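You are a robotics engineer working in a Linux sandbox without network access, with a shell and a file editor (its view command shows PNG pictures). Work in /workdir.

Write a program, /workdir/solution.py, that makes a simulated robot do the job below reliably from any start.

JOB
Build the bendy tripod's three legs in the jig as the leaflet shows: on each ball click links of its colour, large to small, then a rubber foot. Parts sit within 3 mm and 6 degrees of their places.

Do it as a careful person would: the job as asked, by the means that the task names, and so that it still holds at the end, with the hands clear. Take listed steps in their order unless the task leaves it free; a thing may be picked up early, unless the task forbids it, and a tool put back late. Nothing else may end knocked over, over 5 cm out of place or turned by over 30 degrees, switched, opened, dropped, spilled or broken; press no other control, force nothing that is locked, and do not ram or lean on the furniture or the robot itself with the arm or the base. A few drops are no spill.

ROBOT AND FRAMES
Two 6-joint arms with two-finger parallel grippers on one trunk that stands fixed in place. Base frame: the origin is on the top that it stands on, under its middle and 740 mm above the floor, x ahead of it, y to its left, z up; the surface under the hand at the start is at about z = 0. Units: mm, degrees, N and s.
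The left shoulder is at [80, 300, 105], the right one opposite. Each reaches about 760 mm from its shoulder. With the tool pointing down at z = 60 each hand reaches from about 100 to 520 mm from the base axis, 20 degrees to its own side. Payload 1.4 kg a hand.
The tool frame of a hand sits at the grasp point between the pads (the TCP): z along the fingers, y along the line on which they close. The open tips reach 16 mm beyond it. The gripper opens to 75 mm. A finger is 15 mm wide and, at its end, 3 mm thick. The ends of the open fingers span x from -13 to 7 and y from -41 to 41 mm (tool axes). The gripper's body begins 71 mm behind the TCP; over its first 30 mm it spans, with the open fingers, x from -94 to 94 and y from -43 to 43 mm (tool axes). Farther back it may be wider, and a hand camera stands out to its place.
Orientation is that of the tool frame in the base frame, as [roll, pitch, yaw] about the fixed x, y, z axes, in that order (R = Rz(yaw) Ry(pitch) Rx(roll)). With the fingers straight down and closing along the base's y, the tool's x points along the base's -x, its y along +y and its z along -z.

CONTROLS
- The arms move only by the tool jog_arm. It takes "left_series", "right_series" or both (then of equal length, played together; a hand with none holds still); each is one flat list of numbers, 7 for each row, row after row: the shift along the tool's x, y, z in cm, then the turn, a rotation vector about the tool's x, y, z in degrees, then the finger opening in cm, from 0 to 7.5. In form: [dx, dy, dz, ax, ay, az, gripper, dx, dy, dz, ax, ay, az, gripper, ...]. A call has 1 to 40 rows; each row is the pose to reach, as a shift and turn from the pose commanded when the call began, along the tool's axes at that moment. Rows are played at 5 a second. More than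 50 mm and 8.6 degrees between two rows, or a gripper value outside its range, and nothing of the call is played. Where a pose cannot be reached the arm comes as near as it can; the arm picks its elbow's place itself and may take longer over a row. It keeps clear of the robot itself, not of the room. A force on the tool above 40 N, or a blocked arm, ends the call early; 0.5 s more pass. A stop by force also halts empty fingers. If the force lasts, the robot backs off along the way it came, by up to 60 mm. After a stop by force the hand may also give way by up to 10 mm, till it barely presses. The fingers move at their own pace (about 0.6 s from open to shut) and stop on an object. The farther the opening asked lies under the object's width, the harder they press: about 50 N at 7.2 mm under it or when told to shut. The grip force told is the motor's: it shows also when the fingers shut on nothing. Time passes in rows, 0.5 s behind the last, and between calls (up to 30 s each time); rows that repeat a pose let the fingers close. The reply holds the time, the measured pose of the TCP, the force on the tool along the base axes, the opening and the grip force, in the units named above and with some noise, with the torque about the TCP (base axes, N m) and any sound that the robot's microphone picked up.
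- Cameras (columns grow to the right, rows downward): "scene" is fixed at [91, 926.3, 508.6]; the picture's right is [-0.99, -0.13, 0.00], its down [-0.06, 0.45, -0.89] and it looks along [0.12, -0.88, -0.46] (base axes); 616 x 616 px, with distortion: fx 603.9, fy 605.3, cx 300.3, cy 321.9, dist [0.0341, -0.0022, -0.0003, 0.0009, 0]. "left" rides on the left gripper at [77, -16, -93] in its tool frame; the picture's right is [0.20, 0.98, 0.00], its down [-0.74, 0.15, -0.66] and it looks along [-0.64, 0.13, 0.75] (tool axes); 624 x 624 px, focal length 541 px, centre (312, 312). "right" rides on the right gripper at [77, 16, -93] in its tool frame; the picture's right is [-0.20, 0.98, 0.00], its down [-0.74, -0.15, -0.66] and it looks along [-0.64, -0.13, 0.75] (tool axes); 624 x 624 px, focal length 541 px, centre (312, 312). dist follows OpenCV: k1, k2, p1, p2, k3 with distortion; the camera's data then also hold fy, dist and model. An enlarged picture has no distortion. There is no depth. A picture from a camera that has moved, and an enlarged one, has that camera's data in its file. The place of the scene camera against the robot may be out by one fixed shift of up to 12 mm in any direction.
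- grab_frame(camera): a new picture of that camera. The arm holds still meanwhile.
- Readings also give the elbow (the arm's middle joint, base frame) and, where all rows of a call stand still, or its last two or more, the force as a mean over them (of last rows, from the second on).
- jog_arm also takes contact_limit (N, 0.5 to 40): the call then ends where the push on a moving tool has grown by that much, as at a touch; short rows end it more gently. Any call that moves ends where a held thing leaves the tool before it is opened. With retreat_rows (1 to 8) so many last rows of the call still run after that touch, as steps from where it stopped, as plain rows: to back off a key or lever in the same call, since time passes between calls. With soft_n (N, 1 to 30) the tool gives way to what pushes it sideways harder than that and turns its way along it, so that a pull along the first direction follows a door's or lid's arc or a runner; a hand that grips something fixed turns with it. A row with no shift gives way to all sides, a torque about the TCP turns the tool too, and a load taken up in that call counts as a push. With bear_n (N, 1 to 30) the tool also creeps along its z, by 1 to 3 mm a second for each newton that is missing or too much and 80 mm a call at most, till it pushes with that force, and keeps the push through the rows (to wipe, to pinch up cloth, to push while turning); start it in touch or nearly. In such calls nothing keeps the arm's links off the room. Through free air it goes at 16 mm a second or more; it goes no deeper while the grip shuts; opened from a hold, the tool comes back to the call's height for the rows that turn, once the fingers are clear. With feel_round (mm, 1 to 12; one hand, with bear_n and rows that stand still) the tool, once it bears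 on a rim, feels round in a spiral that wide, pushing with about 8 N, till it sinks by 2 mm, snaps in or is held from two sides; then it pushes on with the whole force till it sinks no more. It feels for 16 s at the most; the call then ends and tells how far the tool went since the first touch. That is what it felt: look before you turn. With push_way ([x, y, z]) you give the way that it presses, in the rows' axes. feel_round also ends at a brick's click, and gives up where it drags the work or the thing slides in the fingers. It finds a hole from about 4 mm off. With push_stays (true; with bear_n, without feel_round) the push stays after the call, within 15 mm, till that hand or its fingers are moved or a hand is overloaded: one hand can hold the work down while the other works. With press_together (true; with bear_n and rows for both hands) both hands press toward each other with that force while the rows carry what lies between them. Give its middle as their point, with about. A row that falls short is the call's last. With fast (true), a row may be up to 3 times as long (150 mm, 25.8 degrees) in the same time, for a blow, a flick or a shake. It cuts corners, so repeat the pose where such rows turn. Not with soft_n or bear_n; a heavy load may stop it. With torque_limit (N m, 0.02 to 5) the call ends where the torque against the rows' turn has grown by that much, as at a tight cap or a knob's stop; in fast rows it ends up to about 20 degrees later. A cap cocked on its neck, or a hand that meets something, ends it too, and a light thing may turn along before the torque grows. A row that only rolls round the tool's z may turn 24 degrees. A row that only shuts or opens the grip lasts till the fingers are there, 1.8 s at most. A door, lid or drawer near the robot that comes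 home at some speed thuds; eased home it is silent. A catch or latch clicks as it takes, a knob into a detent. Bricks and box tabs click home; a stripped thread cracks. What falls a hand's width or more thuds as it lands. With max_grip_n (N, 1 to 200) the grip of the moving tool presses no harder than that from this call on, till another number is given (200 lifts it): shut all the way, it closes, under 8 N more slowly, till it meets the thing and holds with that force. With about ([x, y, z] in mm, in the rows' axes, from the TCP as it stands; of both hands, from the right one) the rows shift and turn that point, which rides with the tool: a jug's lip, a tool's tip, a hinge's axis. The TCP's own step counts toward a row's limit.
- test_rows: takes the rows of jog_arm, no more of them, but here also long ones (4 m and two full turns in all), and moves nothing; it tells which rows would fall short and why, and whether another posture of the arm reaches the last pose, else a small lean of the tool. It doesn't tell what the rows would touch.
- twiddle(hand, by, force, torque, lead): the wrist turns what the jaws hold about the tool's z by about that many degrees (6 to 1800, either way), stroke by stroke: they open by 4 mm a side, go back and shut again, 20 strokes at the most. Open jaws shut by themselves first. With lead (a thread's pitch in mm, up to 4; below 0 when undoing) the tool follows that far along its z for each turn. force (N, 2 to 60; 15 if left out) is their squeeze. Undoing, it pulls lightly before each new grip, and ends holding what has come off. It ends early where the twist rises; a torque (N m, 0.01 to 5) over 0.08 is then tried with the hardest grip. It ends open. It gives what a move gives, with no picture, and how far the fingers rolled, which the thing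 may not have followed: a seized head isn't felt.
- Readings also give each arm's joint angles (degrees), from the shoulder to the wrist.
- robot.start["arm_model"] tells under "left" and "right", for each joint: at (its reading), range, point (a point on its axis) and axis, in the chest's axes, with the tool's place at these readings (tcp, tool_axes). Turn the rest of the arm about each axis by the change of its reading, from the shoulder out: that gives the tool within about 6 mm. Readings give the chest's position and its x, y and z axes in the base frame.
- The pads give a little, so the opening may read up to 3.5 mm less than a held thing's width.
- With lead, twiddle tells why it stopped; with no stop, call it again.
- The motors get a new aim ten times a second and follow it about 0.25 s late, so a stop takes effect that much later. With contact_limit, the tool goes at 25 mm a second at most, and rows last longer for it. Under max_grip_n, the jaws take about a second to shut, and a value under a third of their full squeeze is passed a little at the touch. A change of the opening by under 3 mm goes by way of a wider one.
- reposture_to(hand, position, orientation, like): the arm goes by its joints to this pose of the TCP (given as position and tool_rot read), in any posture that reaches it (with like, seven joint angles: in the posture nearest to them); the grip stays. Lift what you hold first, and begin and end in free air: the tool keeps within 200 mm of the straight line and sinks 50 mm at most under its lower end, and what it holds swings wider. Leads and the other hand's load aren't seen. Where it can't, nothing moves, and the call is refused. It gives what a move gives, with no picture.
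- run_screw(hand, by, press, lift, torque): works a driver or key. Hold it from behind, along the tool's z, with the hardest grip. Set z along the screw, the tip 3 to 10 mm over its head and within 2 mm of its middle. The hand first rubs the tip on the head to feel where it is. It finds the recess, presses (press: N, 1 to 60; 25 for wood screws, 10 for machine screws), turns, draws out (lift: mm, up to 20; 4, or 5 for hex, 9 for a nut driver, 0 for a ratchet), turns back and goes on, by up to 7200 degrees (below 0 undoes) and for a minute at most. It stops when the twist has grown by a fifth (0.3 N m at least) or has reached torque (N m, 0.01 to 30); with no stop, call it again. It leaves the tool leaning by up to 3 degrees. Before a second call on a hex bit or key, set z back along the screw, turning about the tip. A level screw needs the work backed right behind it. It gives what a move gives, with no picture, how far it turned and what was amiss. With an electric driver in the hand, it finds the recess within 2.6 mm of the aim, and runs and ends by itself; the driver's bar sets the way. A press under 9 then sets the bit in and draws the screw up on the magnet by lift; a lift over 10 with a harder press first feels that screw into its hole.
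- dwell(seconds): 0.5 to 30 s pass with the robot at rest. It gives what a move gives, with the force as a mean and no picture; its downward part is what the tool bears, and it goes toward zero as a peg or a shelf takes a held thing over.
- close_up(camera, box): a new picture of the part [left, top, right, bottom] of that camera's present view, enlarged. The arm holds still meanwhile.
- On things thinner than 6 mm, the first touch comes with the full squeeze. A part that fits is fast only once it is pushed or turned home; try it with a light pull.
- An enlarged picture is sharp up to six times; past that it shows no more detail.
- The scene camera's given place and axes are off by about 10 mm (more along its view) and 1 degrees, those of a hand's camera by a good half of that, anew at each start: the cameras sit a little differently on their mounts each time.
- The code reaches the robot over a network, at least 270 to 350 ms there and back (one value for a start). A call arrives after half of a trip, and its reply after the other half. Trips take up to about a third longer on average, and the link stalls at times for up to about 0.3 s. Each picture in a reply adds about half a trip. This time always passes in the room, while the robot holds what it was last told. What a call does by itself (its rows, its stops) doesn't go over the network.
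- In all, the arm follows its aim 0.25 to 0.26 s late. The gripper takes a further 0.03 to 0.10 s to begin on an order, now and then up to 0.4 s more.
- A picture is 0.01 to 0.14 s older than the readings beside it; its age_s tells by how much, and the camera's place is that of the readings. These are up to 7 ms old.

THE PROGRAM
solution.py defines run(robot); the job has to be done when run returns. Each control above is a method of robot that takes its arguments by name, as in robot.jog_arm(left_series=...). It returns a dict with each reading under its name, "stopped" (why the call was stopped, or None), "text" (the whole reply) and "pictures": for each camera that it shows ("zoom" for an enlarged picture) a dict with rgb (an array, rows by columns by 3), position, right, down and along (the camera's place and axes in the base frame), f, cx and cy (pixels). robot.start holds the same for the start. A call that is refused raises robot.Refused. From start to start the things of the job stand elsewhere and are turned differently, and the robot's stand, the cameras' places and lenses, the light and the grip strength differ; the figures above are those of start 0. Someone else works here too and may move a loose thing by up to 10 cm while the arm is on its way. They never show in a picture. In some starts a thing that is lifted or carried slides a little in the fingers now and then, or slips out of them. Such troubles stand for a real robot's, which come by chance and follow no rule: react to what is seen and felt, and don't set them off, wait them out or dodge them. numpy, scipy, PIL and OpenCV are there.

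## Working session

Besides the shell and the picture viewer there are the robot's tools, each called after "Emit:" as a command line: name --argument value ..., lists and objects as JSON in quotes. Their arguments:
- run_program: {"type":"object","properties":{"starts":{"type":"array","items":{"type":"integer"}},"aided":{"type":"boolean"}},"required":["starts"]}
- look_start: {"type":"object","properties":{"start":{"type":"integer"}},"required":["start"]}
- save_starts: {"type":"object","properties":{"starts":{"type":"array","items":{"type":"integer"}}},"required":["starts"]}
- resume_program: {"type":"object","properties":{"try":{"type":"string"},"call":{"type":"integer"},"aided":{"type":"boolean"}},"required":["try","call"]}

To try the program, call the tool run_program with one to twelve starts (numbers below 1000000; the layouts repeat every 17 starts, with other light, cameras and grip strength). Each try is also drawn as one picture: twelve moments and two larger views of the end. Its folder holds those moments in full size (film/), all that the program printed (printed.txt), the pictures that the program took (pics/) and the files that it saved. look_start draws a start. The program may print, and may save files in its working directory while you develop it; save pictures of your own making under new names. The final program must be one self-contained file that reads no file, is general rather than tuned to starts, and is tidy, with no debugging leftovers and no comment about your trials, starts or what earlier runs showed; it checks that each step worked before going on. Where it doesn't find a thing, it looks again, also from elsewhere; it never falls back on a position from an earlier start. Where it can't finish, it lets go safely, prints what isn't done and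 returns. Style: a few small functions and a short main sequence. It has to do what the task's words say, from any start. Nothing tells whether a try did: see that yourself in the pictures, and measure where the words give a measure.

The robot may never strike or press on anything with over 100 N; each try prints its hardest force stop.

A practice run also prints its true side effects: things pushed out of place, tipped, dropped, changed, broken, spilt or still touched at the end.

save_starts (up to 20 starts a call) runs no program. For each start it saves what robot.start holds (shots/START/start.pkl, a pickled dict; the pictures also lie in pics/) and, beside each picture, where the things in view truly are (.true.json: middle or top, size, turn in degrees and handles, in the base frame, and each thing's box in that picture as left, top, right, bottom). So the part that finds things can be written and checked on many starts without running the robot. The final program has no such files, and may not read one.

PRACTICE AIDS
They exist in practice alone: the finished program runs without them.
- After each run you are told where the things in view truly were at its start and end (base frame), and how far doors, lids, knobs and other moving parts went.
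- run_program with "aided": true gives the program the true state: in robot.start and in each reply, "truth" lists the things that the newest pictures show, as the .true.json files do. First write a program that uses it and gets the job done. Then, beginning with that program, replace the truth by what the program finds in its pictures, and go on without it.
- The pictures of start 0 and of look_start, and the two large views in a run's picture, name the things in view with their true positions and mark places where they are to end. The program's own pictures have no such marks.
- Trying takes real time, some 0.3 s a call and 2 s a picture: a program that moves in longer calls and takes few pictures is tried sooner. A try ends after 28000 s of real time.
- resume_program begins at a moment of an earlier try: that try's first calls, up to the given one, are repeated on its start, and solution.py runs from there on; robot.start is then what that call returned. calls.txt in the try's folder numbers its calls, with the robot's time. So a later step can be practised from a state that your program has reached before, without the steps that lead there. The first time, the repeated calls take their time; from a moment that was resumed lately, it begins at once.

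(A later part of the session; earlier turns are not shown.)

```bash
cd /workdir; cat src/c_bench.py src/d_plan.py
```

```text
# ---------------------------------------------------------------- what stands on the table

Sighting = namedtuple('Sighting', 'arm read_q seen blur')
# Each piece as upright posts that enclose it: height of the top, radius.
POSTS = {'stud': [(60, 16.5), (82, 11.5)], 'large': [(27, 16.5), (55, 11)], 'medium': [(26, 14.5), (49.5, 9.5)],
         'small': [(25, 12.5), (44, 8)], 'foot': [(30, 12.5)]}
CELL, MAP_CORNER, MAP_SIZE = 4., np.array([-100., -700., 0.]), (225, 350)
MAP_POINTS = MAP_CORNER + CELL * np.stack([*np.indices(MAP_SIZE), np.zeros(MAP_SIZE)], -1)


class Mark:
    """A piece and the sightings of it. Once the piece has gone from there, the mark only serves the calibration.

    trust is 1 for what the survey saw, and less for what only single pictures have shown since.
    """

    def __init__(self, piece, sightings, trust=1.):
        self.piece, self.sightings, self.trust = piece, sightings, trust
        self.there, self.failed = True, []

    def as_shown_in(self, view):
        """The piece where a view has sighted it, or else where it is thought to be."""
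        seen = [view.place + view.axes @ s.seen for s in self.sightings if s.read_q is view.read_q]
        return self.piece._replace(base=self.piece.base + (seen[0] - middle(self.piece) if seen else 0))


def sighting(view, piece):
    """Where a camera saw a piece, in the camera's own frame; one of unknown kind is placed only roughly."""
    seen = (middle(piece) - view.place) @ view.axes
    sideways = (.5 if piece.kind else 2.5) + .003 * seen[2]
    return Sighting(view.arm, view.read_q, seen, (sideways, sideways, seen[2] * (.025 if piece.kind else 9)))


def offset(view, expected, seen):
    """How far from where it is expected a piece was seen, beyond what one picture leaves open."""
    off, sight = middle(seen) - middle(expected), middle(seen) - view.place
    distance = np.linalg.norm(sight)
    return max(abs(off @ unit(sight)) - .08 * distance, np.linalg.norm(np.cross(off, unit(sight))) - .015 * distance)


def vacant(view, piece):
    """Whether the picture shows, from near enough, bare table where the piece should be."""
    scale = view.scale(middle(piece))
    pixels = view.project(middle(piece)) + scale * np.vstack([4 * RING, 10 * RING])
    return scale > 1.2 and view.shows(pixels).all() and view.probe('table', pixels).mean() > .9


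def calibrate(arms, marks):
    """Adjusts the arms' errors and the marks' places so that they best explain all sightings."""
    size = len(ERROR_SIZE)
    middles = np.array([middle(mark.piece) for mark in marks])
    rows = [[(i, *s[1:]) for i, mark in enumerate(marks) for s in mark.sightings if s.arm is arm] for arm in arms]
    rows = [[np.array(column) for column in zip(*row)] for row in rows]

    def misfit(x):
        places = middles + np.pad(x[2 * size:].reshape(-1, 2), ((0, 0), (0, 1)))
        parts = []
        for arm, errors, row in zip(arms, x[:2 * size].reshape(2, size), rows):
            if row:
                index, read_q, seen, blur = row
                place, axes = arm.camera(read_q, errors)
                expected = np.einsum('ni,nij->nj', places[index] - place, axes)
                off = (np.c_[expected[:, :2] * seen[:, 2:] / expected[:, 2:], expected[:, 2]] - seen) / blur
                parts.append(off / (1 + (off ** 2).sum(1, keepdims=True) / 9) ** .3)
            place, axes = arm.mount(errors)
            for tip, direction in arm.fingertips:
                seen = (tip - place) @ axes
                parts.append((seen[:2] - direction * seen[2]) / .25)
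            parts.append((errors - ERROR_USUAL) / ERROR_SIZE)
        return np.concatenate([part.ravel() for part in parts] + [x[2 * size:] / 100])

    x = least_squares(misfit, np.r_[arms[0].errors, arms[1].errors, np.zeros(2 * len(marks))], ftol=1e-3).x
    for arm, errors in zip(arms, x[:2 * size].reshape(2, size)):
        arm.set_errors(errors)
    for mark, shift in zip(marks, x[2 * size:].reshape(-1, 2)):
        mark.piece = mark.piece._replace(base=mark.piece.base + [*shift, 0])


def landmarks(found, gate):
    """Groups finds (score, piece, view) of one kind and colour that lie together; the best supported come first."""
    marks = []
    while found:
        groups = [[b for b in found if b[1][:2] == a[1][:2] and np.hypot(*(a[1].base - b[1].base)[:2]) < gate]
                  for a in found]
        group = max(groups, key=lambda group: sum(score for score, _, _ in group))
        piece = group[0][1]._replace(base=np.median([p.base for _, p, _ in group], 0) * (1, 1, 0), axis=UP)
        marks.append(Mark(piece, [sighting(view, seen) for _, seen, view in group]))
        found = [b for b in found if not any(b is member for member in group)
                 and (b[1].colour != piece.colour or np.hypot(*(b[1].base - piece.base)[:2]) > 20)]
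    return marks


def calibrate_roughly(arms, views):
    """Makes the patches of colour that the views show fall together on the table."""
    patches = [(view, colour, pixel) for view in views for colour, pixel, ground in blobs(view) if ground == 'table']
    for gate in (70, 40, 20):
        for view in views:
            view.aim()
        found = [(1, Piece(None, colour, view.at_height(pixel, 16) * (1, 1, 0), UP), view)
                 for view, colour, pixel in patches]
        calibrate(arms, [mark for mark in landmarks(found, gate) if len(mark.sightings) > 1])


def table_map(views):
    """For each cell of the table's plane: 1 where the table was seen, -1 where only something else, 0 if unseen."""
    points = MAP_POINTS.reshape(-1, 3)
    seen, bare = np.zeros((2, len(points)), bool)
    for view in views:
        pixels = view.project(points)
        shown = view.shows(pixels) & (np.linalg.norm(points - view.place, axis=1) < 900)
        seen |= shown
        bare |= shown & (view.probe('table', pixels.reshape(*MAP_SIZE, 2)).ravel() > .5)
    return (2. * bare - seen).reshape(MAP_SIZE).astype(np.float32)


def find_leaflet(ground):
    """Middle of the leaflet's lower edge and the azimuth in which it leans back."""
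    offsets = CELL * (np.indices((131, 131)) - 65).transpose(1, 2, 0)
    best = -np.inf, None, None
    for azimuth in np.arange(-70., 71., 2.):
        behind, along = offsets @ heading(azimuth)[:2], abs(offsets @ heading(azimuth + 90)[:2])
        pattern = (abs(behind) < 32) * np.where(behind < 0, along < 240, 4. * (along < 240) - 5. * (along < 210))
        score = cv2.filter2D(ground, -1, pattern.astype(np.float32), borderType=cv2.BORDER_CONSTANT)
        cell = np.unravel_index(score.argmax(), score.shape)
        best = max(best, (score[cell], MAP_POINTS[cell], azimuth), key=lambda entry: entry[0])
    return best[1:]


def find_wall(ground, lean):
    """The normal and the distance of the table's edge behind the leaflet, where a wall may rise."""
    normals = heading(lean + np.arange(-15, 16))
    depths = MAP_POINTS[cv2.erode((ground > 0).astype(np.uint8), np.ones((7, 7))) > 0] @ normals.T
    best = (depths > depths.max(0) - 12).sum(0).argmax()
    return normals[best], depths[:, best].max()


def find_studs(marks):
    """The two or three best seen studs of different colours that stand as far apart as those on the head."""
    studs = [[mark for mark in marks if mark.piece[:2] == ('stud', colour)] for colour in STUD_TURN]
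    heads = [list(head) for count in (3, 2) for some in itertools.combinations(studs, count)
             for head in itertools.product(*some)
             if all(abs(np.linalg.norm(a.piece.base - b.piece.base) - STUD_RADIUS * np.sqrt(3)) < 7
                    for a, b in itertools.combinations(head, 2))]
    return max(heads, key=lambda head: sum(len(mark.sightings) for mark in head), default=[])


def head_pose(studs):
    """Centre of the head, and the azimuth of its orange stud, from two or three studs."""
    places = np.array([complex(*stud.base[:2]) for stud in studs])
    model = STUD_RADIUS * np.exp(1j * np.radians([STUD_TURN[stud.colour] for stud in studs]))
    turn = np.angle(((places - places.mean()) * (model - model.mean()).conj()).sum())
    centre = places.mean() - model.mean() * np.exp(1j * turn)
    return np.array([centre.real, centre.imag, 0]), np.degrees(turn)


def posts(piece):
    """Upright posts that enclose a piece: x, y, height of the top, radius."""
    if upright(piece):
        return [(*(piece.base + h * UP), r) for h, r in POSTS[piece.kind]]
    return [(*(piece.base + max(h - 13, 11) * piece.axis + (r + 2) * UP), r + 3) for h, r in POSTS[piece.kind]]


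def beyond(*gaps):
    """Distance to a convex body, from how far a point lies beyond each of its faces."""
    return np.sqrt(sum(np.maximum(gap, 0) ** 2 for gap in gaps))


class Bench:
    """What is known of the table: the head with what is built on it, the loose parts and the leaflet."""

    def __init__(self, robot):
        self.arms = [Arm(robot, 'left'), Arm(robot, 'right')]
        self.marks, self.studs = [], []
        self.built = dict.fromkeys(STUD_TURN, 0)
        self.ground = self.leaflet = self.wall = None
        self.searches = Counter()

    @property
    def head(self):
        return head_pose([mark.piece for mark in self.studs])

    def other(self, arm):
        return self.arms[arm is self.arms[0]]

    def loose(self, kind=None, colour=None):
        return [mark for mark in self.marks if mark.there and (kind is None or mark.piece[:2] == (kind, colour))]

    def with_only(self, marks):
        """The bench as it would be with no loose parts but these."""
        bench = copy.copy(self)
        bench.marks = marks
        return bench

    def needed(self, kind, colour):
        """How many such parts the legs still lack."""
        return sum(self.built[leg] <= KINDS.index(kind) for leg in STUD_TURN if colour in (leg, 'black'))

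    def likeliest(self, kind, colour):
        return sorted(self.loose(kind, colour), key=lambda mark: -mark.trust)[:self.needed(kind, colour)]

    def accounted_for(self, kind, colour, trust=0.):
        """Whether all parts of this sort are known with that much trust."""
        return sum(mark.trust >= trust for mark in self.loose(kind, colour)) >= self.needed(kind, colour)

    def seat(self, leg, kind):
        """The piece of this kind as it is to sit on a leg."""
        centre, turn = self.head
        base = centre + STUD_RADIUS * heading(turn + STUD_TURN[leg]) + SEAT[kind] * UP
        return Piece(kind, 'black' if kind == 'foot' else leg, base, UP)

    def leg(self, leg):
        return [self.seat(leg, kind) for kind in ('stud', *KINDS[:self.built[leg]])]

    def legs(self):
        return [piece for leg in STUD_TURN for piece in self.leg(leg)]

    def fixed_distance(self, points):
        """How far points are from the jig, its brackets, the head, the leaflet, the wall and the robot's post."""
        height = points[..., 2]
        (centre, turn), (edge, lean), (normal, depth) = self.head, self.leaflet, self.wall
        u, v = ((points - centre) @ heading(turn + quarter) for quarter in (0, 90))
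        behind, along = ((points - edge) @ heading(lean + quarter) for quarter in (0, 90))
        return np.min([beyond(abs(u) - 53, abs(v) - 53, height - 46), beyond(abs(u) - 12, abs(v) - 73, height - 4),
                       beyond(np.hypot(u, v) - 49, height - 58),
                       beyond(abs(along) - 210, .45 * height - .89 * behind, height - 265, behind - 193),
                       beyond(depth - points @ normal),
                       beyond(np.hypot(points[..., 0], points[..., 1]) - np.where(height < 85, 51, 35))], 0)

    def distance(self, points, spare=None):
        """How far points are from everything on the table, but for what stands at the place spare."""
        standing = [post for piece in self.legs() + [mark.piece for mark in self.loose()]
                    if spare is None or np.hypot(*(waist(piece) - spare)[:2]) > 16 for post in posts(piece)]
        nearest = self.fixed_distance(points)
        x, y, z = np.moveaxis(points, -1, 0).copy()
        for post_x, post_y, top, radius in standing:
            nearest = np.minimum(nearest, beyond(np.hypot(x - post_x, y - post_y) - radius, z - top))
        return nearest

    def plausible(self, piece):
        """Whether a loose part can be there."""
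        spot = waist(piece) * (1, 1, 0)
        around = self.ground[np.linalg.norm(MAP_POINTS - spot, axis=2) < 30]
        return self.fixed_distance(spot) > 6 and (around > 0).any()

    def calibrate(self):
        calibrate(self.arms, [mark for mark in self.marks + self.studs if mark.sightings])

    def map_table(self, views):
        self.ground = table_map([view.aim() for view in views])
        self.leaflet = find_leaflet(self.ground)
        self.wall = find_wall(self.ground, self.leaflet[1])

    def take_stock(self, views):
        """Calibrates the arms on the views and finds the head, the leaflet and the parts; false if there is no head."""
        for arm, shut in itertools.product(self.arms, (True, False)):
            arm.fingertips += find_fingertips([view for view in views if view.arm is arm and (view.width < 20) == shut])
        calibrate_roughly(self.arms, views)
        marks = landmarks([(*find, view) for view in views for find in find_pieces(view.aim())], 18)
        self.studs = find_studs(marks)
        if not self.studs:
            return False
        self.map_table(views)
        for mark in marks:
            if mark.piece.kind != 'stud' and self.plausible(mark.piece) and not self.accounted_for(*mark.piece[:2]):
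                self.marks.append(mark)
        self.calibrate()
        self.map_table(views)
        return True

    def see_parts(self, view):
        """Brings the loose parts up to date with a view; tells whether any has been moved."""
        known = self.loose()
        for mark in known:
            mark.there = not vacant(view, mark.piece)
        sorts = {self.seat(leg, kind)[:2] for leg in STUD_TURN for kind in KINDS}
        disturbed = {sort for sort in sorts if not self.accounted_for(*sort, trust=1)}
        for score, piece in find_pieces(view.hide(self.legs()), disturbed):
            distance = np.linalg.norm(piece.base - view.place)
            if piece.kind == 'stud' or not self.needed(*piece[:2]) or not self.plausible(piece):
                continue
            trust = score - distance / 3000
            offsets = {mark: offset(view, mark.piece, piece) for mark in self.loose()
                       if mark.piece.colour == piece.colour}
            near = [mark for mark in sorted(offsets, key=offsets.get) if offsets[mark] < 21]
            same = [mark for mark in near if mark.piece.kind == piece.kind and mark.piece.axis @ piece.axis > .94
                    and (mark.trust >= trust or offsets[mark] < 9)]
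            if same:
                same[0].sightings.append(sighting(view, piece))
                same[0].trust = max(same[0].trust, trust)
            elif score > .72 and distance < 700 and all(mark.trust < trust for mark in near):
                for mark in near:
                    mark.there = False
                self.marks.append(Mark(settled(piece), [sighting(view, piece)], trust))
        return self.loose() != known


# ---------------------------------------------------------------- planning

Approach = namedtuple('Approach', 'cost tilt azimuth axes away')
TILTS = (-40, -32, -22, -12, 0, 12, 17, 22, 27, 32, 38, 45)
BEST_TILT = 22                              # lean of the fingers that reaches both the table and the legs well
PICK_SLACK, RELEASE_SLACK = 18, 11          # how much wider than a part the fingers open
GRIP = np.array([-1., 0., 11.])             # where a part's waist sits between the fingers
HOVER = 32                                  # height over its seat at which a part is lined up
DRAW = 65                                   # how far a part that lies hemmed in is drawn over the table
SELF_RIGHTING = 24                          # a part let go with less lean than this falls onto its base


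def hand_spheres(arm, opening, held):
    """The hand, and what it holds, as rows of x, y, z and radius in the tool's frame."""
    fingers = [(x, sign * (opening / 2 + y), z, 0) for z, back, thick in FINGER for sign in (-1, 1)
               for y, count in ((0, 2), (thick, 2 + int((6 - back) / 12))) for x in np.linspace(back, 6, count)]
    body = [(x, y, -83, 14) for x in np.linspace(-82, -5, 5) for y in (-29, -10, 10, 29)]
    motor = [(-44, 0, z, 31) for z in (-110, -140, -170, -195)]
    camera = np.linspace((89, -18 * arm.sign, -105, 19), (-15, 0, -128, 6), 7)
    load = [(*(held.base + h * held.axis), WIDTH[held.kind] / 2) for h in (12, 30)] if held else []
    return np.array([*fingers, *body, *motor, *camera, *load], float)


def link_spheres(q, joints):
    """Centres of spheres of radius 42 that enclose the arm's links, from the shoulder out."""
    shoulder, elbow, wrist, cross = joints
    motor = cross + 50 * unit(np.cross(cross - wrist, heading(q[..., 0] + 90)))
    return np.moveaxis([*np.linspace(shoulder, elbow, 7), *np.linspace(elbow, wrist, 7), cross, motor], 0, -2)


def own_clearance(arm, q, opening):
    """How much farther than the robot insists on the hand stays from the foot, shoulder and upper arm that carry it."""
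    tcp, axes, (shoulder, elbow, _, _) = forward(arm.foot, arm.reading_at(q))
    spheres = np.array([(81, -19 * arm.sign, -110, 16), (-31, 0, -171, 60)]
                       + [(-3, sign * (opening / 2 + y), z, 10) for sign in (-1, 1) for y, z in ((30, -62), (15, -5))])
    hand = tcp[:, None] + spheres[:, :3] @ axes.transpose(0, 2, 1)
    plate = arm.foot + np.linspace((0, -90, 20), (0, 90, 20), 5)[:, None] + 0 * shoulder
    own = np.concatenate([np.linspace(shoulder, plate[2], 4)[:-1], np.linspace(shoulder, elbow, 12)[1:], plate])
    gaps = np.linalg.norm(hand - own[:, :, None], axis=3) - np.r_[50, [43] * 18][:, None, None]
    return gaps.min(0) - spheres[:, 3]


def clearance(bench, arm, q, opening, held=None, spare=None, floor=-99):
    """For rows of joint angles, how near the arm comes to the things, to the other, parked arm and to itself."""
    tcp, axes, joints = forward(arm.base, q)
    spheres = hand_spheres(arm, opening, held)
    hand, radius = tcp[:, None] + spheres[:, :3] @ axes.transpose(0, 2, 1), spheres[:, 3]
    links, height = link_spheres(q, joints), hand[..., 2] - radius
    other = bench.other(arm)
    other_tcp, _, other_joints = forward(other.base, other.parked)
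    others = np.vstack([link_spheres(other.parked, other_joints), np.linspace(other_tcp, other_joints[3], 4),
                        other.foot + np.outer((20, 70), UP)])
    gaps = [bench.distance(hand, spare) - radius, bench.distance(links) - 42, height - floor,
            height[:, spheres[:, 2] < -40], own_clearance(arm, q, opening) + 1,
            np.linalg.norm(np.hstack([hand[:, ::4], links])[:, :, None] - others, axis=3).min(2) - 85]
    return np.hstack(gaps).min(1)


def around(point, axes):
    """The TCP for fingers round a point; a little higher if one finger hangs lower than the other."""
    return point - axes @ GRIP + 12 * abs(axes[..., 2, 1, None]) * UP


def approach(bench, arm, point, tilt, opening, azimuths=None, aside=(0, 0, 0)):
    """The best azimuth and way out for fingers round a waist at this point; its cost is infinite if there is none.

    aside is a further turn of the tool, as a rotation vector.
    """
    best, raised = Approach(np.inf, tilt, None, None, None), point[2] > 50
    straight = azimuth_of(point - arm.base)
    azimuths = straight + np.arange(-105, 106, 7.5) if azimuths is None else azimuths
    axes = turned(aside) @ leaning(azimuths, tilt)
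    for rank, away in enumerate((-68 * axes[:, :, 2], 30 * UP - 44 * heading(azimuths))[:1 + raised]):
        stops = around(point, axes)[:, None] + np.stack([0 * away, away / 4, away / 2, away,
                                                         0 * away + (HOVER if raised else 20) * UP], 1)
        q = inverse(arm.base, stops, axes[:, None])
        leeway = arm.leeway(q).min(1)
        usable = np.flatnonzero(leeway > 0)
        if len(usable):
            room = clearance(bench, arm, q[usable].reshape(-1, 6), opening, spare=point).reshape(-1, 5).min(1)
            lens = stops[usable, 4] + axes[usable] @ arm.given_mount[0]
            sight = bench.distance(np.linspace(lens, point - 6 * UP, 16)[:-2], point).min(0)
            cost = (np.where(room < 3, np.inf, (np.maximum(15 - room, 0) / 4) ** 2) + np.maximum(12 - sight, 0) / 4
                    + np.maximum(4 - leeway[usable], 0) / 2
                    + (wrapped(azimuths[usable] - straight) / 50) ** 2 + rank / 2)
            if cost.min() < best.cost:
                i = usable[cost.argmin()]
                best = Approach(cost.min(), tilt, azimuths[i], axes[i], away[i])
    return best


def taking(bench, arm, piece, tilt):
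    """The approach for taking a part. One on its side is taken along its axis; if need be askew or leaning aside."""
    opening = WIDTH[piece.kind] + PICK_SLACK
    if not on_its_side(piece):
        return approach(bench, arm, waist(piece), tilt, opening)
    plans = []
    for skews, aside, extra in (([0], 0, 0), ([-18, 18], 0, 4), ([-18, 0, 18], -14, 12), ([-18, 0, 18], 14, 12)):
        azimuths = azimuth_of(piece.axis) + np.add.outer((0, 180), skews).ravel()
        plan = approach(bench, arm, waist(piece), tilt, opening, azimuths, aside * piece.axis)
        plans.append(plan._replace(cost=plan.cost + extra))
    return min(plans, key=lambda plan: plan.cost)


def leaving(bench, arm, piece, tilt, azimuths=None):
    """The approach for letting go of a piece where it is to stay."""
    return approach(bench, arm, waist(piece), tilt, WIDTH[piece.kind] + RELEASE_SLACK, azimuths)


def grip_tilt(held):
    """The tool's tilt at which a held piece stands upright."""
    return np.degrees(np.arctan2(-held.axis[0], -held.axis[2]))


def grasped(piece, axes):
    """The piece in the frame of a tool that has taken it with these axes."""
    axis = unit(piece.axis @ axes * (1, 0, 1))
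    return piece._replace(base=GRIP - WAIST * axis, axis=axis)


def release_tilt(held):
    """The tool's tilt for putting a held piece down: so that it stands if that can be done, else so that it lies."""
    tilt = grip_tilt(held)
    nearest = np.clip(tilt, TILTS[0], TILTS[-1])
    return nearest if abs(tilt - nearest) < SELF_RIGHTING else np.clip(tilt - 95 * np.sign(tilt), TILTS[0], TILTS[-1])


def ways_to_take(bench, marks, arms, tilts=TILTS):
    """The cost of taking each marked part with each arm and tilt; a moderate lean is best, for one that stands."""
    costs = {}
    for way in itertools.product(marks, arms, tilts):
        mark, arm, tilt = way
        plan = taking(bench, arm, mark.piece, tilt)
        if plan.cost < np.inf:
            held = grasped(mark.piece, plan.axes)
            awkward = (abs(tilt - BEST_TILT) / 12 if upright(mark.piece)
                       else abs(grip_tilt(held) - release_tilt(held)) / 5)
            costs[way] = plan.cost + awkward + 8 * mark.failed.count((arm, tilt))
    return costs


def ways_to_mount(bench, seat):
    """The cost of bringing a part to its seat with each arm and tilt, even if the grip turns out a little askew."""
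    return {(arm, tilt): max(leaving(bench, arm, seat, tilt + askew).cost for askew in (-2, 2))
            for arm in bench.arms for tilt in TILTS}


def by_its_ends(piece):
    """The height on a part's axis midway between its ends, and an opening that clears them."""
    return LENGTH[piece.kind] / 2 - 2, LENGTH[piece.kind] + 16


def way_to_draw(bench, mark):
    """Arm and approach for pinching a lying part, and the shift that brings it most into the open; or None."""
    rest = bench.with_only([other for other in bench.loose() if other is not mark])
    height, opening = by_its_ends(mark.piece)
    point, options = mark.piece.base + height * mark.piece.axis, []
    for arm, tilt in itertools.product(bench.arms, TILTS):
        plan = approach(rest, arm, point, tilt, opening)
        for shift in DRAW * heading(plan.azimuth + np.arange(120, 241, 30)) if plan.cost < np.inf else ():
            stops = point + np.outer((.25, .5, .75, 1), shift)
            room = rest.distance(stops)
            if room.min() > WIDTH[mark.piece.kind] / 2 + 4:
                cost = max(approach(rest, arm, stop, tilt, opening, np.array([plan.azimuth])).cost for stop in stops)
                cost += plan.cost + 8 * mark.failed.count((arm, tilt)) - room[-1] / 5
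                options += [(cost, len(options), arm, plan, shift)] if cost < np.inf else []
    return min(options)[2:] if options else None


def in_the_way(bench, wanted):
    """The loose parts round a wanted one, if it could be taken without them."""
    if not ways_to_take(bench.with_only([wanted]), [wanted], bench.arms):
        return []
    return [mark for mark in bench.loose() if np.linalg.norm(mark.piece.base - wanted.piece.base) < 130]


def put_on_table(held, spot, azimuth):
    """A held piece as it comes to rest when let go over a spot."""
    lean = grip_tilt(held) - release_tilt(held)
    return resting(held, spot, UP) if abs(lean) < SELF_RIGHTING else lying(held, spot, azimuth + 180 * (lean < 0))


def free_spot(bench, arm, taker, next_tilt):
    """A roomy place for the held piece, and the approach to it, so that the taker can go on with the next tilt.

    A piece that cannot be stood up yet is laid so that it can at the next go.
    """
    held, tilt = arm.held, release_tilt(arm.held)
    stands = abs(grip_tilt(held) - tilt) < SELF_RIGHTING
    taker, next_tilt = (taker, next_tilt) if stands else (arm, TILTS[-1])
    bare = cv2.distanceTransform((bench.ground > 0).astype(np.uint8), cv2.DIST_L2, 5) * CELL
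    spots = MAP_POINTS[::6, ::6][bare[::6, ::6] > 35]
    spots = spots[bench.distance(spots) > 45]
    merit = np.minimum(bench.distance(spots), 90) - .03 * np.linalg.norm(spots - arm.pose[0], axis=1)
    for each, lean in ((arm, tilt), (taker, next_tilt)):
        merit -= .4 * np.maximum(abs(np.linalg.norm(spots - each.base, axis=1) - 275 - 2.2 * lean) - 60, 0)
    options = []
    for rank, spot in enumerate(spots[np.argsort(-merit)[:80]]):
        if options and min(options)[0] < rank / 4:
            break
        for azimuths in [None] if stands else azimuth_of(spot - arm.base) + np.array([[-95], [-60], [0], [60], [95]]):
            plan = leaving(bench, arm, put_on_table(held, spot, 0), tilt, azimuths)
            if plan.cost < np.inf:
                onward = ways_to_take(bench, [Mark(put_on_table(held, spot, plan.azimuth), [])], [taker], [next_tilt])
                options.append((plan.cost + min(onward.values(), default=40) + rank / 10, len(options), spot, plan))
    if not options:
        raise Setback(f'there is no free place for the {name(held)}')
    return min(options)[2:]


def waypoints(arm):
    """Joint angles for a grid of places over the table that the arm reaches."""
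    grid = itertools.product(range(-100, 101, 20), (150, 220, 300, 380), (110, 175, 240))
    azimuth, radius, height = np.array(list(grid), float).T
    q = inverse(arm.base, arm.base + radius[:, None] * heading(azimuth) + height[:, None] * UP, leaning(azimuth, 25))
    return q[arm.leeway(q) > 0]


def route(bench, arm, goal):
    """Joint angles to pass through on the way to the goal, well clear of everything."""
    def room(q):
        return clearance(bench, arm, q, max(arm.width, arm.opening), arm.held, floor=42)

    nodes = waypoints(arm)
    nodes = np.vstack([arm.q, goal, nodes[room(nodes) > 25]])
    tcps = forward(arm.base, nodes)[0]
    length = np.linalg.norm(tcps - tcps[:, None], axis=2) + np.linalg.norm(nodes - nodes[:, None], axis=2) + 60
    cost, known, least = length.copy(), set(), min(4, room(nodes[:2]).min() - 1)
    while True:
        previous = dijkstra(cost, indices=0, return_predecessors=True)[1]
        if previous[1] < 0:
            raise Setback(f'the {arm.side} arm finds no free way')
        path = [1]
        while path[0] != 0:
            path.insert(0, previous[path[0]])
        unknown = set(zip(path, path[1:])) - known
        if not unknown:
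            return nodes[path[1:]]
        for a, b in unknown:
            gaps = room(np.linspace(nodes[a], nodes[b], int(length[a, b] / 18)))
            cost[a, b] *= np.inf if gaps.min() < least else 1 + .04 * np.mean(np.maximum(25 - gaps, 0) ** 2)
        known |= unknown
```

```bash
cd /workdir; cat src/e_steps.py; cat dev/hook.py dev/stage.py dev/mk.sh dev/all.sh dev/ed.py
```

```text
# ---------------------------------------------------------------- the steps

GOES = 12  # the most goes that one piece is given
# Postures of the left arm in which its camera looks down from high up: opening, base joint angles, other joints.
SWEEPS = ((0., (50, 10, -30, -70), (-37, 93, 79, -16, -108)),
          (75., (-46, -11, 29, 69, 104), (-36, 95, 81, -43, -105)),
          (75., (95, 50, 5, -40), (-40, 110, 80, -35, -105)))


def sweep(arm, between):
    """Views of the table from above, taken by a parked arm; between puts them that far between the usual ones."""
    views = []
    for opening, swings, posture in SWEEPS:
        arm.opening = opening
        for swing in np.interp(np.arange(len(swings)) + between % 1, range(len(swings)), swings):
            arm.swing_to(arm.mirrored((swing, *posture)))
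            views.append(arm.look())
    arm.swing_to(arm.mirrored((45, *SWEEPS[1][2])))
    arm.swing_to(arm.parked)
    return views


def survey(bench):
    """Raises both arms and looks the table over; from other places again if the head does not show."""
    for arm in bench.arms:
        arm.slide_to(arm.foot + 180 * heading(arm.q[0]) + 225 * UP, leaning(arm.q[0], 22), pace=1)
        arm.swing_to(arm.parked)
    views = []
    for between in (0, .5):
        views += [view for arm in bench.arms for view in sweep(arm, between)]
        if bench.take_stock(views):
            return
    raise Setback("the tripod's head was not found")


def park(bench, arm):
    if abs(arm.q - arm.parked).max() > 8:
        for q in route(bench, arm, arm.parked):
            arm.swing_to(q)


def travel(bench, arm, tcp, axes):
    """Brings the tool to a pose in free air, with the other arm parked."""
    park(bench, bench.other(arm))
    for q in route(bench, arm, arm.joints_for(tcp, axes)):
        arm.swing_to(q)
    if np.linalg.norm(arm.pose[0] - tcp) > 5:
        arm.slide_to(tcp, axes)


def search(bench, piece):
    """Looks over the table again, from other places than before, for a part that is not where it was."""
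    bench.searches[piece[:2]] += 1
    arms = sorted(bench.arms, key=lambda arm: -abs(arm.q - arm.parked).max())
    for arm in arms:
        park(bench, arm)
    for arm in arms:
        for view in sweep(arm, .37 * bench.searches.total()):
            bench.see_parts(view)
        if bench.accounted_for(*piece[:2], trust=.7):
            return


def measure_part(bench, view, mark, near, search):
    """The marked part, fitted anew near a known pose."""
    others = bench.legs() + [other.piece for other in bench.loose() if other is not mark]
    view = view.hide(in_front(view, near, others))
    (piece,), (support,), (shown,) = fit(view, [near], freedom(near, search, search / 2), search)
    if shown < .3 or support < .6 or filled(view, piece) < .4:
        mark.there = False
        raise Setback(f'the {name(near)} has gone from its place')
    return piece


def measure_held(arm, view):
    """Brings the pose of the held part up to date; it is taken to have turned only if that fits clearly better."""
    hand, colour = view.from_tool(), arm.held.colour
    shaded = arm.held._replace(colour=colour.replace('white', 'grey'))
    (held,), (support,), _ = fit(hand, [shaded], (2, 1, 2, 1, .4, 1), search=3, play=1.5)
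    if support < .85:
        guesses = [carried(shaded, GRIP - turn @ GRIP - sunk * shaded.axis, turn) for sunk in (0, 12)
                   for turn in turned(np.outer((0, -10, 10, -22, 22, -35, 35), (0, 1, 0)))]
        slid = max((fit(hand, [guess], (5, 1, 5, 1, 4, 1), search=8) for guess in guesses),
                   key=lambda found: found.support)
        if slid.support[0] > support + .1:
            held = slid.pieces[0]
    arm.held = held._replace(colour=colour)


def measure_legs(bench, view, search):
    """Fits all that is built as one body; returns the piece, its support and its shown share by leg and kind."""
    found = fit(view, bench.legs(), (search, search, search / 2, .5, .5, 1), search)
    if np.dot(found.support, found.shown) < .55 * max(sum(found.shown), .6):
        raise Setback('the legs do not show as they should')
    keys = [(leg, piece.kind) for leg in STUD_TURN for piece in bench.leg(leg)]
    return dict(zip(keys, zip(*found)))


def withdraw(bench, arm, tcp, axes):
    """Takes the hand back from the table; if it is empty, looks where the parts are now."""
    arm.slide_to(tcp + 5 * UP, axes)
    if not arm.held:
        bench.see_parts(arm.look())


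def close_in(bench, mark, arm, plan, height, opening):
    """Brings the fingers round a part at a height on its axis, by two looks; returns the part and the tool's pose."""
    axes, arm.opening = plan.axes, opening
    tcp = around(mark.piece.base + height * mark.piece.axis, axes)
    travel(bench, arm, tcp + plan.away, axes)
    view = arm.look()
    if bench.see_parts(view):
        raise Setback('a part has been moved')
    bench.calibrate()
    piece = mark.as_shown_in(view.aim())
    mark.failed.append((arm, plan.tilt))
    try:
        for share, search, within in ((.3, 10, 2.5), (0, 4, 1.5)):
            piece = measure_part(bench, view if share else arm.look(), mark, piece, search)
            if on_its_side(piece) and height == WAIST:
                axes = turned((azimuth_of(piece.axis) - azimuth_of(mark.piece.axis)) * UP) @ plan.axes
            tcp = around(piece.base + height * piece.axis, axes)
            if share and np.linalg.norm(arm.pose[0] - tcp - plan.away) > 5:
                arm.slide_to(tcp + plan.away, axes)
            arm.slide_to(tcp + share * plan.away, axes, within)
    except Setback:
        withdraw(bench, arm, tcp + plan.away, axes)
        raise
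    return piece, tcp, axes


def pick(bench, mark, arm, tilt):
    """Takes a part by its waist and lifts it."""
    plan, opening = taking(bench, arm, mark.piece, tilt), WIDTH[mark.piece.kind] + PICK_SLACK
    piece, tcp, axes = close_in(bench, mark, arm, plan, WAIST, opening)
    here, now = arm.pose
    try:
        arm.set_fingers(0)
        mark.there = False
        if abs(arm.width - WIDTH[piece.kind]) > 2:
            arm.set_fingers(opening)
            raise Setback(f'the fingers did not close on the {name(piece)}')
        arm.held = piece._replace(base=(piece.base - here) @ now * (1, 0, 1), axis=unit(piece.axis @ now * (1, 0, 1)))
        arm.slide_to(tcp + 12 * UP, axes)
    finally:
        withdraw(bench, arm, tcp + plan.away, axes)
    measure_held(arm, arm.look())


def draw_out(bench, mark, arm, plan, shift):
    """Pinches a part that lies hemmed in, gently and whichever way the fingers fit, and draws it into the open."""
    height, opening = by_its_ends(mark.piece)
    _, tcp, axes = close_in(bench, mark, arm, plan, height, opening)
    try:
        arm.set_fingers(0, max_grip_n=10)
        mark.there = False
        arm.slide_to(tcp + shift + 2 * UP, axes, pace=.25)
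    finally:
        arm.set_fingers(opening, max_grip_n=200)
        withdraw(bench, arm, arm.pose[0] + plan.away, axes)


def press(arm, tcp, limit):
    """Lowers the tool over tcp till a snap, or till the command leads the tool by limit; then eases off."""
    start, sent, lead = arm.pose[0], np.zeros(3), np.zeros(3)
    while not arm.heard('snap') and lead[2] > -limit and arm.pose[0][2] > tcp[2] - 8:
        step = np.r_[(tcp - arm.pose[0])[:2] * (.7 if lead[2] > -4 else .3), -3]
        arm.nudge(step)
        sent += step
        lead = sent - (arm.pose[0] - start)
    arm.nudge(max(-lead[2] - 2, 0) * UP)


def let_go(arm, away):
    tcp, axes = arm.pose
    width, arm.held = WIDTH[arm.held.kind], None
    arm.set_fingers(width + RELEASE_SLACK)
    arm.slide_to(tcp + away, axes)


def set_down(bench, arm, taker, next_tilt):
    """Leaves the held part on the table, upright if the grip allows."""
    spot, plan = free_spot(bench, arm, taker, next_tilt)
    travel(bench, arm, around(spot + 20 * UP, plan.axes) + plan.away, plan.axes)
    measure_held(arm, arm.look())
    hanging = carried(arm.held, np.zeros(3), plan.axes)
    tcp = spot - waist(hanging) * (1, 1, 0) - lowest(hanging) * UP
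    arm.slide_to(tcp + 20 * UP, plan.axes)
    arm.slide_to(tcp + 7 * UP, plan.axes, 2)
    arm.sounds.clear()
    press(arm, tcp, 6)
    bench.marks.append(Mark(put_on_table(arm.held, spot, plan.azimuth), [], trust=0.))
    let_go(arm, plan.away)


def holding(held, base, azimuth, axis=UP):
    """The tool pose, turned to the azimuth, that brings a held piece's base to a place and its axis nearly upright."""
    axes = leaning(azimuth, grip_tilt(held))
    axes = turned(np.degrees(np.cross(axes @ held.axis, axis))) @ axes
    return base - axes @ held.base, axes


def joining_pose(bench, arm, leg, azimuth, search):
    """The tool pose that seats the held part on a leg, from one picture that shows both."""
    view, under = arm.look(), bench.leg(leg)[-1].kind
    measure_held(arm, view)
    view = view.hide([carried(arm.held, *arm.pose)])
    found = measure_legs(bench, view, search)
    below = found[leg, under][0]
    view = view.hide(in_front(view, below, [piece for piece, _, _ in found.values()]))
    (below,), (support,), (shown,) = fit(view, [below], (.7, .7, .3, .4, .4, .4), play=1.5)
    if support < .45 and shown > .3:
        raise Setback(f'the ball for the {name(arm.held)} does not show')
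    return holding(arm.held, below.base + (SEAT[arm.held.kind] - SEAT[under]) * below.axis, azimuth, below.axis)


def click_on(bench, arm, leg):
    """Lines the held part up with the ball on top of a leg, presses it on and lets go."""
    seat, under = bench.seat(leg, arm.held.kind), bench.leg(leg)[-1].kind
    plan = leaving(bench, arm, seat, grip_tilt(arm.held))
    if plan.cost == np.inf:
        raise Setback(f'the {arm.side} arm cannot bring the {name(seat)} to its ball')
    tcp, axes = holding(arm.held, seat.base, plan.azimuth)
    travel(bench, arm, tcp + HOVER * UP, axes)
    arm.sounds.clear()
    try:
        for search, gap in ((12, 12), (3, 2.5)):
            tcp, axes = joining_pose(bench, arm, leg, plan.azimuth, search)
            arm.slide_to(tcp + (SEAT[under] + sum(BALL[under]) - SEAT[seat.kind] + gap) * UP, axes, 1.5)
        press(arm, tcp, 36)
    finally:
        if arm.held and arm.heard('snap'):
            bench.built[leg] += 1
            let_go(arm, plan.away)
        else:
            arm.slide_to(tcp + HOVER * UP, axes)
    if arm.held:
        raise Setback(f'the {name(seat)} did not snap on')
    check_legs(bench, arm.look())


def check_legs(bench, view):
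    """Makes sure that the top piece of each leg is there, and lets the sight of the head refine the calibration."""
    found = measure_legs(bench, view, 6)
    for mark in bench.studs:
        mark.sightings.append(sighting(view, found[mark.piece.colour, 'stud'][0]))
    bench.calibrate()
    for leg in STUD_TURN:
        piece, support, shown = found[leg, bench.leg(leg)[-1].kind]
        if bench.built[leg] and shown > .5 and support < .3:
            bench.built[leg] -= 1
            raise Setback(f'the {name(piece)} is not on its leg')


def add_piece(bench, leg):
    """One go at the next piece of a leg: mounts it, or moves it or what stands in its way to a better place."""
    seat = bench.seat(leg, KINDS[bench.built[leg]])
    puts = ways_to_mount(bench, seat)
    best_put = min(puts, key=lambda way: puts[way] + abs(way[1] - BEST_TILT) / 12)
    for arm in bench.arms:
        if arm.held:
            set_down(bench, arm, *best_put)
    while not bench.accounted_for(*seat[:2]) and bench.searches[seat[:2]] < 4:
        search(bench, seat)
    wanted = bench.likeliest(*seat[:2])
    if not wanted:
        raise DeadEnd(f'the {name(seat)} was not found')
    takes = ways_to_take(bench, wanted, bench.arms)
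    direct = {way: cost + puts[way[1:]] for way, cost in takes.items() if upright(way[0].piece)}
    if direct and min(direct.values()) < min(takes.values()) + puts[best_put] + 9:
        mark, arm, tilt = min(direct, key=direct.get)
        pick(bench, mark, arm, tilt)
        click_on(bench, arm, leg)
        return
    takes = takes or ways_to_take(bench, in_the_way(bench, wanted[0]), bench.arms)
    if not takes and on_its_side(wanted[0].piece) and (way := way_to_draw(bench, wanted[0])):
        draw_out(bench, wanted[0], *way)
        return
    if not takes or puts[best_put] == np.inf:
        raise DeadEnd(f'the {name(seat)} is out of reach')
    mark, arm, tilt = min(takes, key=takes.get)
    pick(bench, mark, arm, tilt)
    set_down(bench, arm, *best_put)


def build(bench):
    """Builds level by level, as the leaflet does, and the legs farthest from the arms first."""
    order = sorted(STUD_TURN, key=lambda leg: -min(np.linalg.norm(bench.seat(leg, 'stud').base - arm.base)
                                                   for arm in bench.arms))
    goes = Counter()
    while todo := [leg for leg in order if bench.built[leg] < len(KINDS) and goes[leg, bench.built[leg]] < GOES]:
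        if sum(arm.stops for arm in bench.arms) > 2:
            raise Setback('the arms keep running into something')
        leg = min(todo, key=bench.built.get)
        level = bench.built[leg]
        setback = attempt(add_piece, bench, leg)
        goes[leg, level] += GOES if isinstance(setback, DeadEnd) else 1


def attempt(step, *arguments):
    """Runs a step; returns the setback that it met, if any."""
    try:
        step(*arguments)
    except Setback as setback:
        print(f'Setback: {setback}.')
        return setback


def run(robot):
    bench = Bench(robot)
    if attempt(survey, bench) is None:
        attempt(build, bench)
        for arm in bench.arms:
            if arm.held:
                attempt(set_down, bench, arm, arm, BEST_TILT)
            attempt(park, bench, arm)
    missing = [f'{kind} of the {leg} leg' for leg, count in bench.built.items() for kind in KINDS[count:]]
    print('Not done: ' + ', '.join(missing) + '.' if missing else 'All three legs are built.')


# ======================= dev hook (not part of the final program)
import pickle as _pk, time as _time, traceback as _tb
np.set_printoptions(precision=1, suppress=True, linewidth=220)
_dbg = open('dbg.txt', 'w'); _LOG = []; _FITS = []
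def dbg(*a): print(len(_LOG) - 1, *a, file=_dbg, flush=True)
class _Proxy:
    def __init__(s, robot):
        s.robot = robot; s.start = robot.start; s.Refused = robot.Refused; _LOG.append(('start', {}, s.strip(robot.start)))
    def strip(s, r):
        r = dict(r); r['pictures'] = {k: {a: b for a, b in p.items() if a != 'rgb'} for k, p in (r.get('pictures') or {}).items()}; return r
    def __getattr__(s, n):
        def call(**k):
            r = getattr(s.robot, n)(**k); _LOG.append((n, k, s.strip(r)))
            snd = [l for l in r['text'].splitlines() if l.startswith('heard')]
            if snd or r.get('stopped'): dbg('   !!', r.get('stopped'), snd)
            return r
        return call
_run = run
def run(robot):
    t = _time.process_time()
    try: _run(_Proxy(robot))
    except Exception: dbg(_tb.format_exc()); raise
    finally:
        _pk.dump((_LOG, _FITS), open('log.pkl', 'wb')); dbg('mem', __import__('resource').getrusage(0).ru_maxrss // 1024, 'cpu', round(_time.process_time() - t), 'clock', [r['clock'] for _, _, r in _LOG if 'clock' in r][-1])
def _truth():
    for n, k, r in _LOG[::-1]:
        if r.get('truth') is not None and n in ('grab_frame', 'start'): return r['truth']
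    return []
def _near(piece):
    c = [t for t in _truth() if t['name'] == name(piece)]
    return min(c, key=lambda t: np.linalg.norm(np.array(t['centre']) - middle(piece))) if c else None
_tag = [None]
def _wrap(n, before=None, after=None, tag=False):
    if n not in globals(): return
    f = globals()[n]
    def w(*a, **k):
        if before: before(*a, **k)
        old = _tag[0]
        if tag: _tag[0] = n
        try: r = f(*a, **k)
        except Setback as e: dbg('  SETBACK in', n, e, _sup() if n.startswith('meas') else ''); raise
        finally: _tag[0] = old
        if after: after(r, *a, **k)
        return r
    globals()[n] = w
_vi = View.__init__
def _init(s, *a): _vi(s, *a); s.index = len(_LOG) - 1
View.__init__ = _init
_last = [None]
def _fit_after(r, view, *a, **k):
    _last[0] = r
    if _tag[0]: _FITS.append((_tag[0], view.index, view.place, view.axes, [tuple(p) for p in r.pieces], r.support, r.shown))
_wrap('fit', after=_fit_after)
def _sup(): return ' '.join(f'{s:.2f}/{h:.2f}' for s, h in zip(_last[0].support, _last[0].shown))
def _m(r, *a, **k):
    p = _last[0].pieces[0]; t = _near(p)
    dbg('  measure', r is not None, p.base, _sup(), t and p.base[:2] - t['centre'][:2])
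_wrap('measure_part', after=_m, tag=True)
def _mh(r, arm, *a, **k):
    h = arm.held; w = carried(h, *arm.pose); t = _near(w)
    dbg('  held', h.base, f'tilt {np.degrees(np.arctan2(-h.axis[0], -h.axis[2])):.1f} side {np.degrees(h.axis[1]):.1f}', _sup(), 'w', round(arm.width, 1), 'world', w.base, np.degrees(w.axis[:2]), t and (t['centre'], t.get('tilt')))
_wrap('measure_held', after=_mh, tag=True)
def _ml(r, *a, **k):
    dbg('  legs', _sup(), _last[0].pieces[0].base, np.degrees(_last[0].pieces[0].axis[:2]), [(t['centre'], t.get('tilt')) for t in map(_near, [p for p in _last[0].pieces if p.kind != 'stud']) if t][-3:])
_wrap('measure_legs', after=_ml, tag=True)
_wrap('pick', before=lambda b, mark, arm, tilt, *a, **k: dbg('PICK', name(mark.piece), mark.piece.base, '' if upright(mark.piece) else mark.piece.axis, arm.side, tilt, 'clock', [r['clock'] for _, _, r in _LOG if 'clock' in r][-1]))
_wrap('click_on', before=lambda b, arm, leg: dbg('CLICK', leg))
_wrap('free_spot', after=lambda r, b, arm, *a: dbg('DOWN', r, 'tilt', grip_tilt(arm.held), release_tilt(arm.held)))
_wrap('search', before=lambda *a: dbg('SEARCH', a[1][:2]), after=lambda r, b, p: dbg('  found', [(m.piece.base, m.piece.axis, round(m.trust, 2)) for m in b.loose(*p[:2])], 'others', [(name(m.piece), m.piece.base, round(m.trust, 2)) for m in b.loose() if m.trust < 1 and m.piece[:2] != p[:2]]))
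_wrap('survey', after=lambda r, b: dbg('survey', b.head, b.leaflet, len(b.marks), *[a.errors for a in b.arms]))
_wrap('joining_pose', after=lambda r, b, arm, *a: dbg('  below', _sup(), 'off', arm.pose[0] - r[0], rotvec_of(r[1] @ arm.pose[1].T)), tag=True)
_pi = [0]
def _pb(arm, tcp, *a): _pi[0] = len(_LOG); dbg('  press from', arm.pose[0] - tcp)
def _pa(r, arm, tcp, *a):
    J = [x[2] for x in _LOG[_pi[0] - 8:] if x[0] == 'jog_arm']; J = J[-(len(_LOG) - _pi[0]) - 1:]; s = arm.side
    dbg('  press', arm.heard('snap'), 'end', arm.pose[0] - tcp, 'z', np.array([j[s + '_position'][2] - J[0][s + '_position'][2] for j in J[1:]]), 'fz', np.array([j[s + '_wrist_force'][2] for j in J]).round().astype(int))
_wrap('press', before=_pb, after=_pa)
_wrap('draw_out', before=lambda b, mark, arm, plan, shift: dbg('DRAW', name(mark.piece), mark.piece.base, mark.piece.axis, arm.side, plan.tilt, plan.azimuth, plan.cost, shift), after=lambda r, b, mark, *a: dbg('  drawn', [(m.piece.base, m.piece.axis, round(m.trust, 2)) for m in b.loose(*mark.piece[:2])]))
_wrap('close_in', after=lambda r, b, mark, arm, plan, *a: dbg('  closed in', 'aside', round(float(np.degrees(plan.axes[2, 1])), 1), 'skew', round(float(wrapped(plan.azimuth - azimuth_of(mark.piece.axis)))), 'cost', round(float(plan.cost), 1)))


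# ======================= dev: lay each part against something first
_rng = np.random.default_rng(); _staged = set(); _add = add_piece; _release = release_tilt
def _target(bench, mark):
    r = WIDTH[mark.piece.kind] / 2; e, lean = bench.leaflet; H = heading
    rest = bench.with_only([m for m in bench.loose() if m is not mark])
    where = _rng.choice(['front', 'front', 'side', 'side', 'post', 'post', 'jig']); gap = _rng.choice([2, 2, 12, 20])
    for n in range(25):
        if n == 12: where = 'front'
        if where == 'front': spot = e + _rng.uniform(-200, 200) * H(lean + 90) - (.62 * r + gap + 4) * H(lean); az = lean + 90
        if where == 'side': spot = e + _rng.choice([-1, 1]) * (210 + r + gap + 8) * H(lean + 90) + _rng.uniform(20, 110) * H(lean); az = lean
        if where == 'jig': a = bench.head[1] + 90 * _rng.integers(4); spot = bench.head[0] + (53 + r + gap + 2) * H(a) + _rng.uniform(-50, 50) * H(a + 90); az = a + 90
        if where == 'post': a = _rng.uniform(-60, 60); spot = (49 + r + gap + 2) * H(a); az = a + 90
        if any(np.linalg.norm(spot - m.piece.base) < 50 for m in rest.loose()): continue
        P = [(approach(rest, arm, spot + 12 * UP, t, LENGTH[mark.piece.kind] + 16, az + np.array([-100, -90, -80, 80, 90, 100])), arm) for arm in bench.arms for t in (22, 32, 38, 45)]
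        plan, arm = min(P, key=lambda p: p[0].cost)
        if plan.cost < np.inf and ways_to_take(bench, [mark], [arm], (32, 38, 45)): return where, gap, spot, plan, arm
    raise Setback('STAGE: no target')
def _stage(bench, mark):
    global release_tilt
    where, gap, spot, plan, arm = _target(bench, mark); sort = mark.piece[:2]
    takes = ways_to_take(bench, [mark], [arm], (32, 38, 45)); pick(bench, *min(takes, key=takes.get))
    release_tilt = lambda held: -32
    try: set_down(bench, arm, arm, 45)
    finally: release_tilt = _release
    bench.see_parts(arm.look()); mark = [m for m in bench.loose(*sort) if m.trust < 1][-1]
    h, op = by_its_ends(mark.piece); rest = bench.with_only([m for m in bench.loose() if m is not mark])
    first = approach(rest, arm, mark.piece.base + h * mark.piece.axis, plan.tilt, op, azimuth_of(mark.piece.axis) + np.array([-90, 90]))
    if first.cost == np.inf: raise Setback('STAGE: no pinch')
    piece, tcp, axes = close_in(bench, mark, arm, first, h, op)
    arm.set_fingers(0, max_grip_n=20); mark.there = False; dbg('  pinched', arm.width); arm.slide_to(tcp + first.away, axes)
    goal = around(spot + (piece.base + h * piece.axis) * UP, plan.axes)
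    try:
        travel(bench, arm, goal + plan.away, plan.axes); arm.slide_to(goal + 15 * UP, plan.axes); arm.slide_to(goal + UP, plan.axes, 2)
    finally:
        dbg('STAGED', name(piece), where, gap, spot, arm.width); arm.set_fingers(op, max_grip_n=200); arm.slide_to(goal + plan.away, plan.axes)
def add_piece(bench, leg):
    key = leg, bench.built[leg]
    if key not in _staged:
        _staged.add(key); marks = bench.likeliest(*bench.seat(leg, KINDS[key[1]])[:2])
        try:
            if marks and upright(marks[0].piece): _stage(bench, marks[0])
        except (Setback, IndexError) as e: dbg('STAGING FAILED', repr(e))
    _add(bench, leg)
cd /workdir; cat "$@" > solution.py; python3 -m py_compile solution.py
cd /workdir; sh dev/mk.sh src/[a-z]_*.py dev/hook.py
def sub(path, *pairs):
    s=open('/workdir/'+path).read()
    for a,b in zip(pairs[::2],pairs[1::2]):
        assert a in s, a
        s=s.replace(a,b)
    open('/workdir/'+path,'w').write(s)
def between(path,a,b,new):
    s=open('/workdir/'+path).read(); i=s.index(a); j=s.index(b,i) if b else len(s); open('/workdir/'+path,'w').write(s[:i]+new+s[j:])
```

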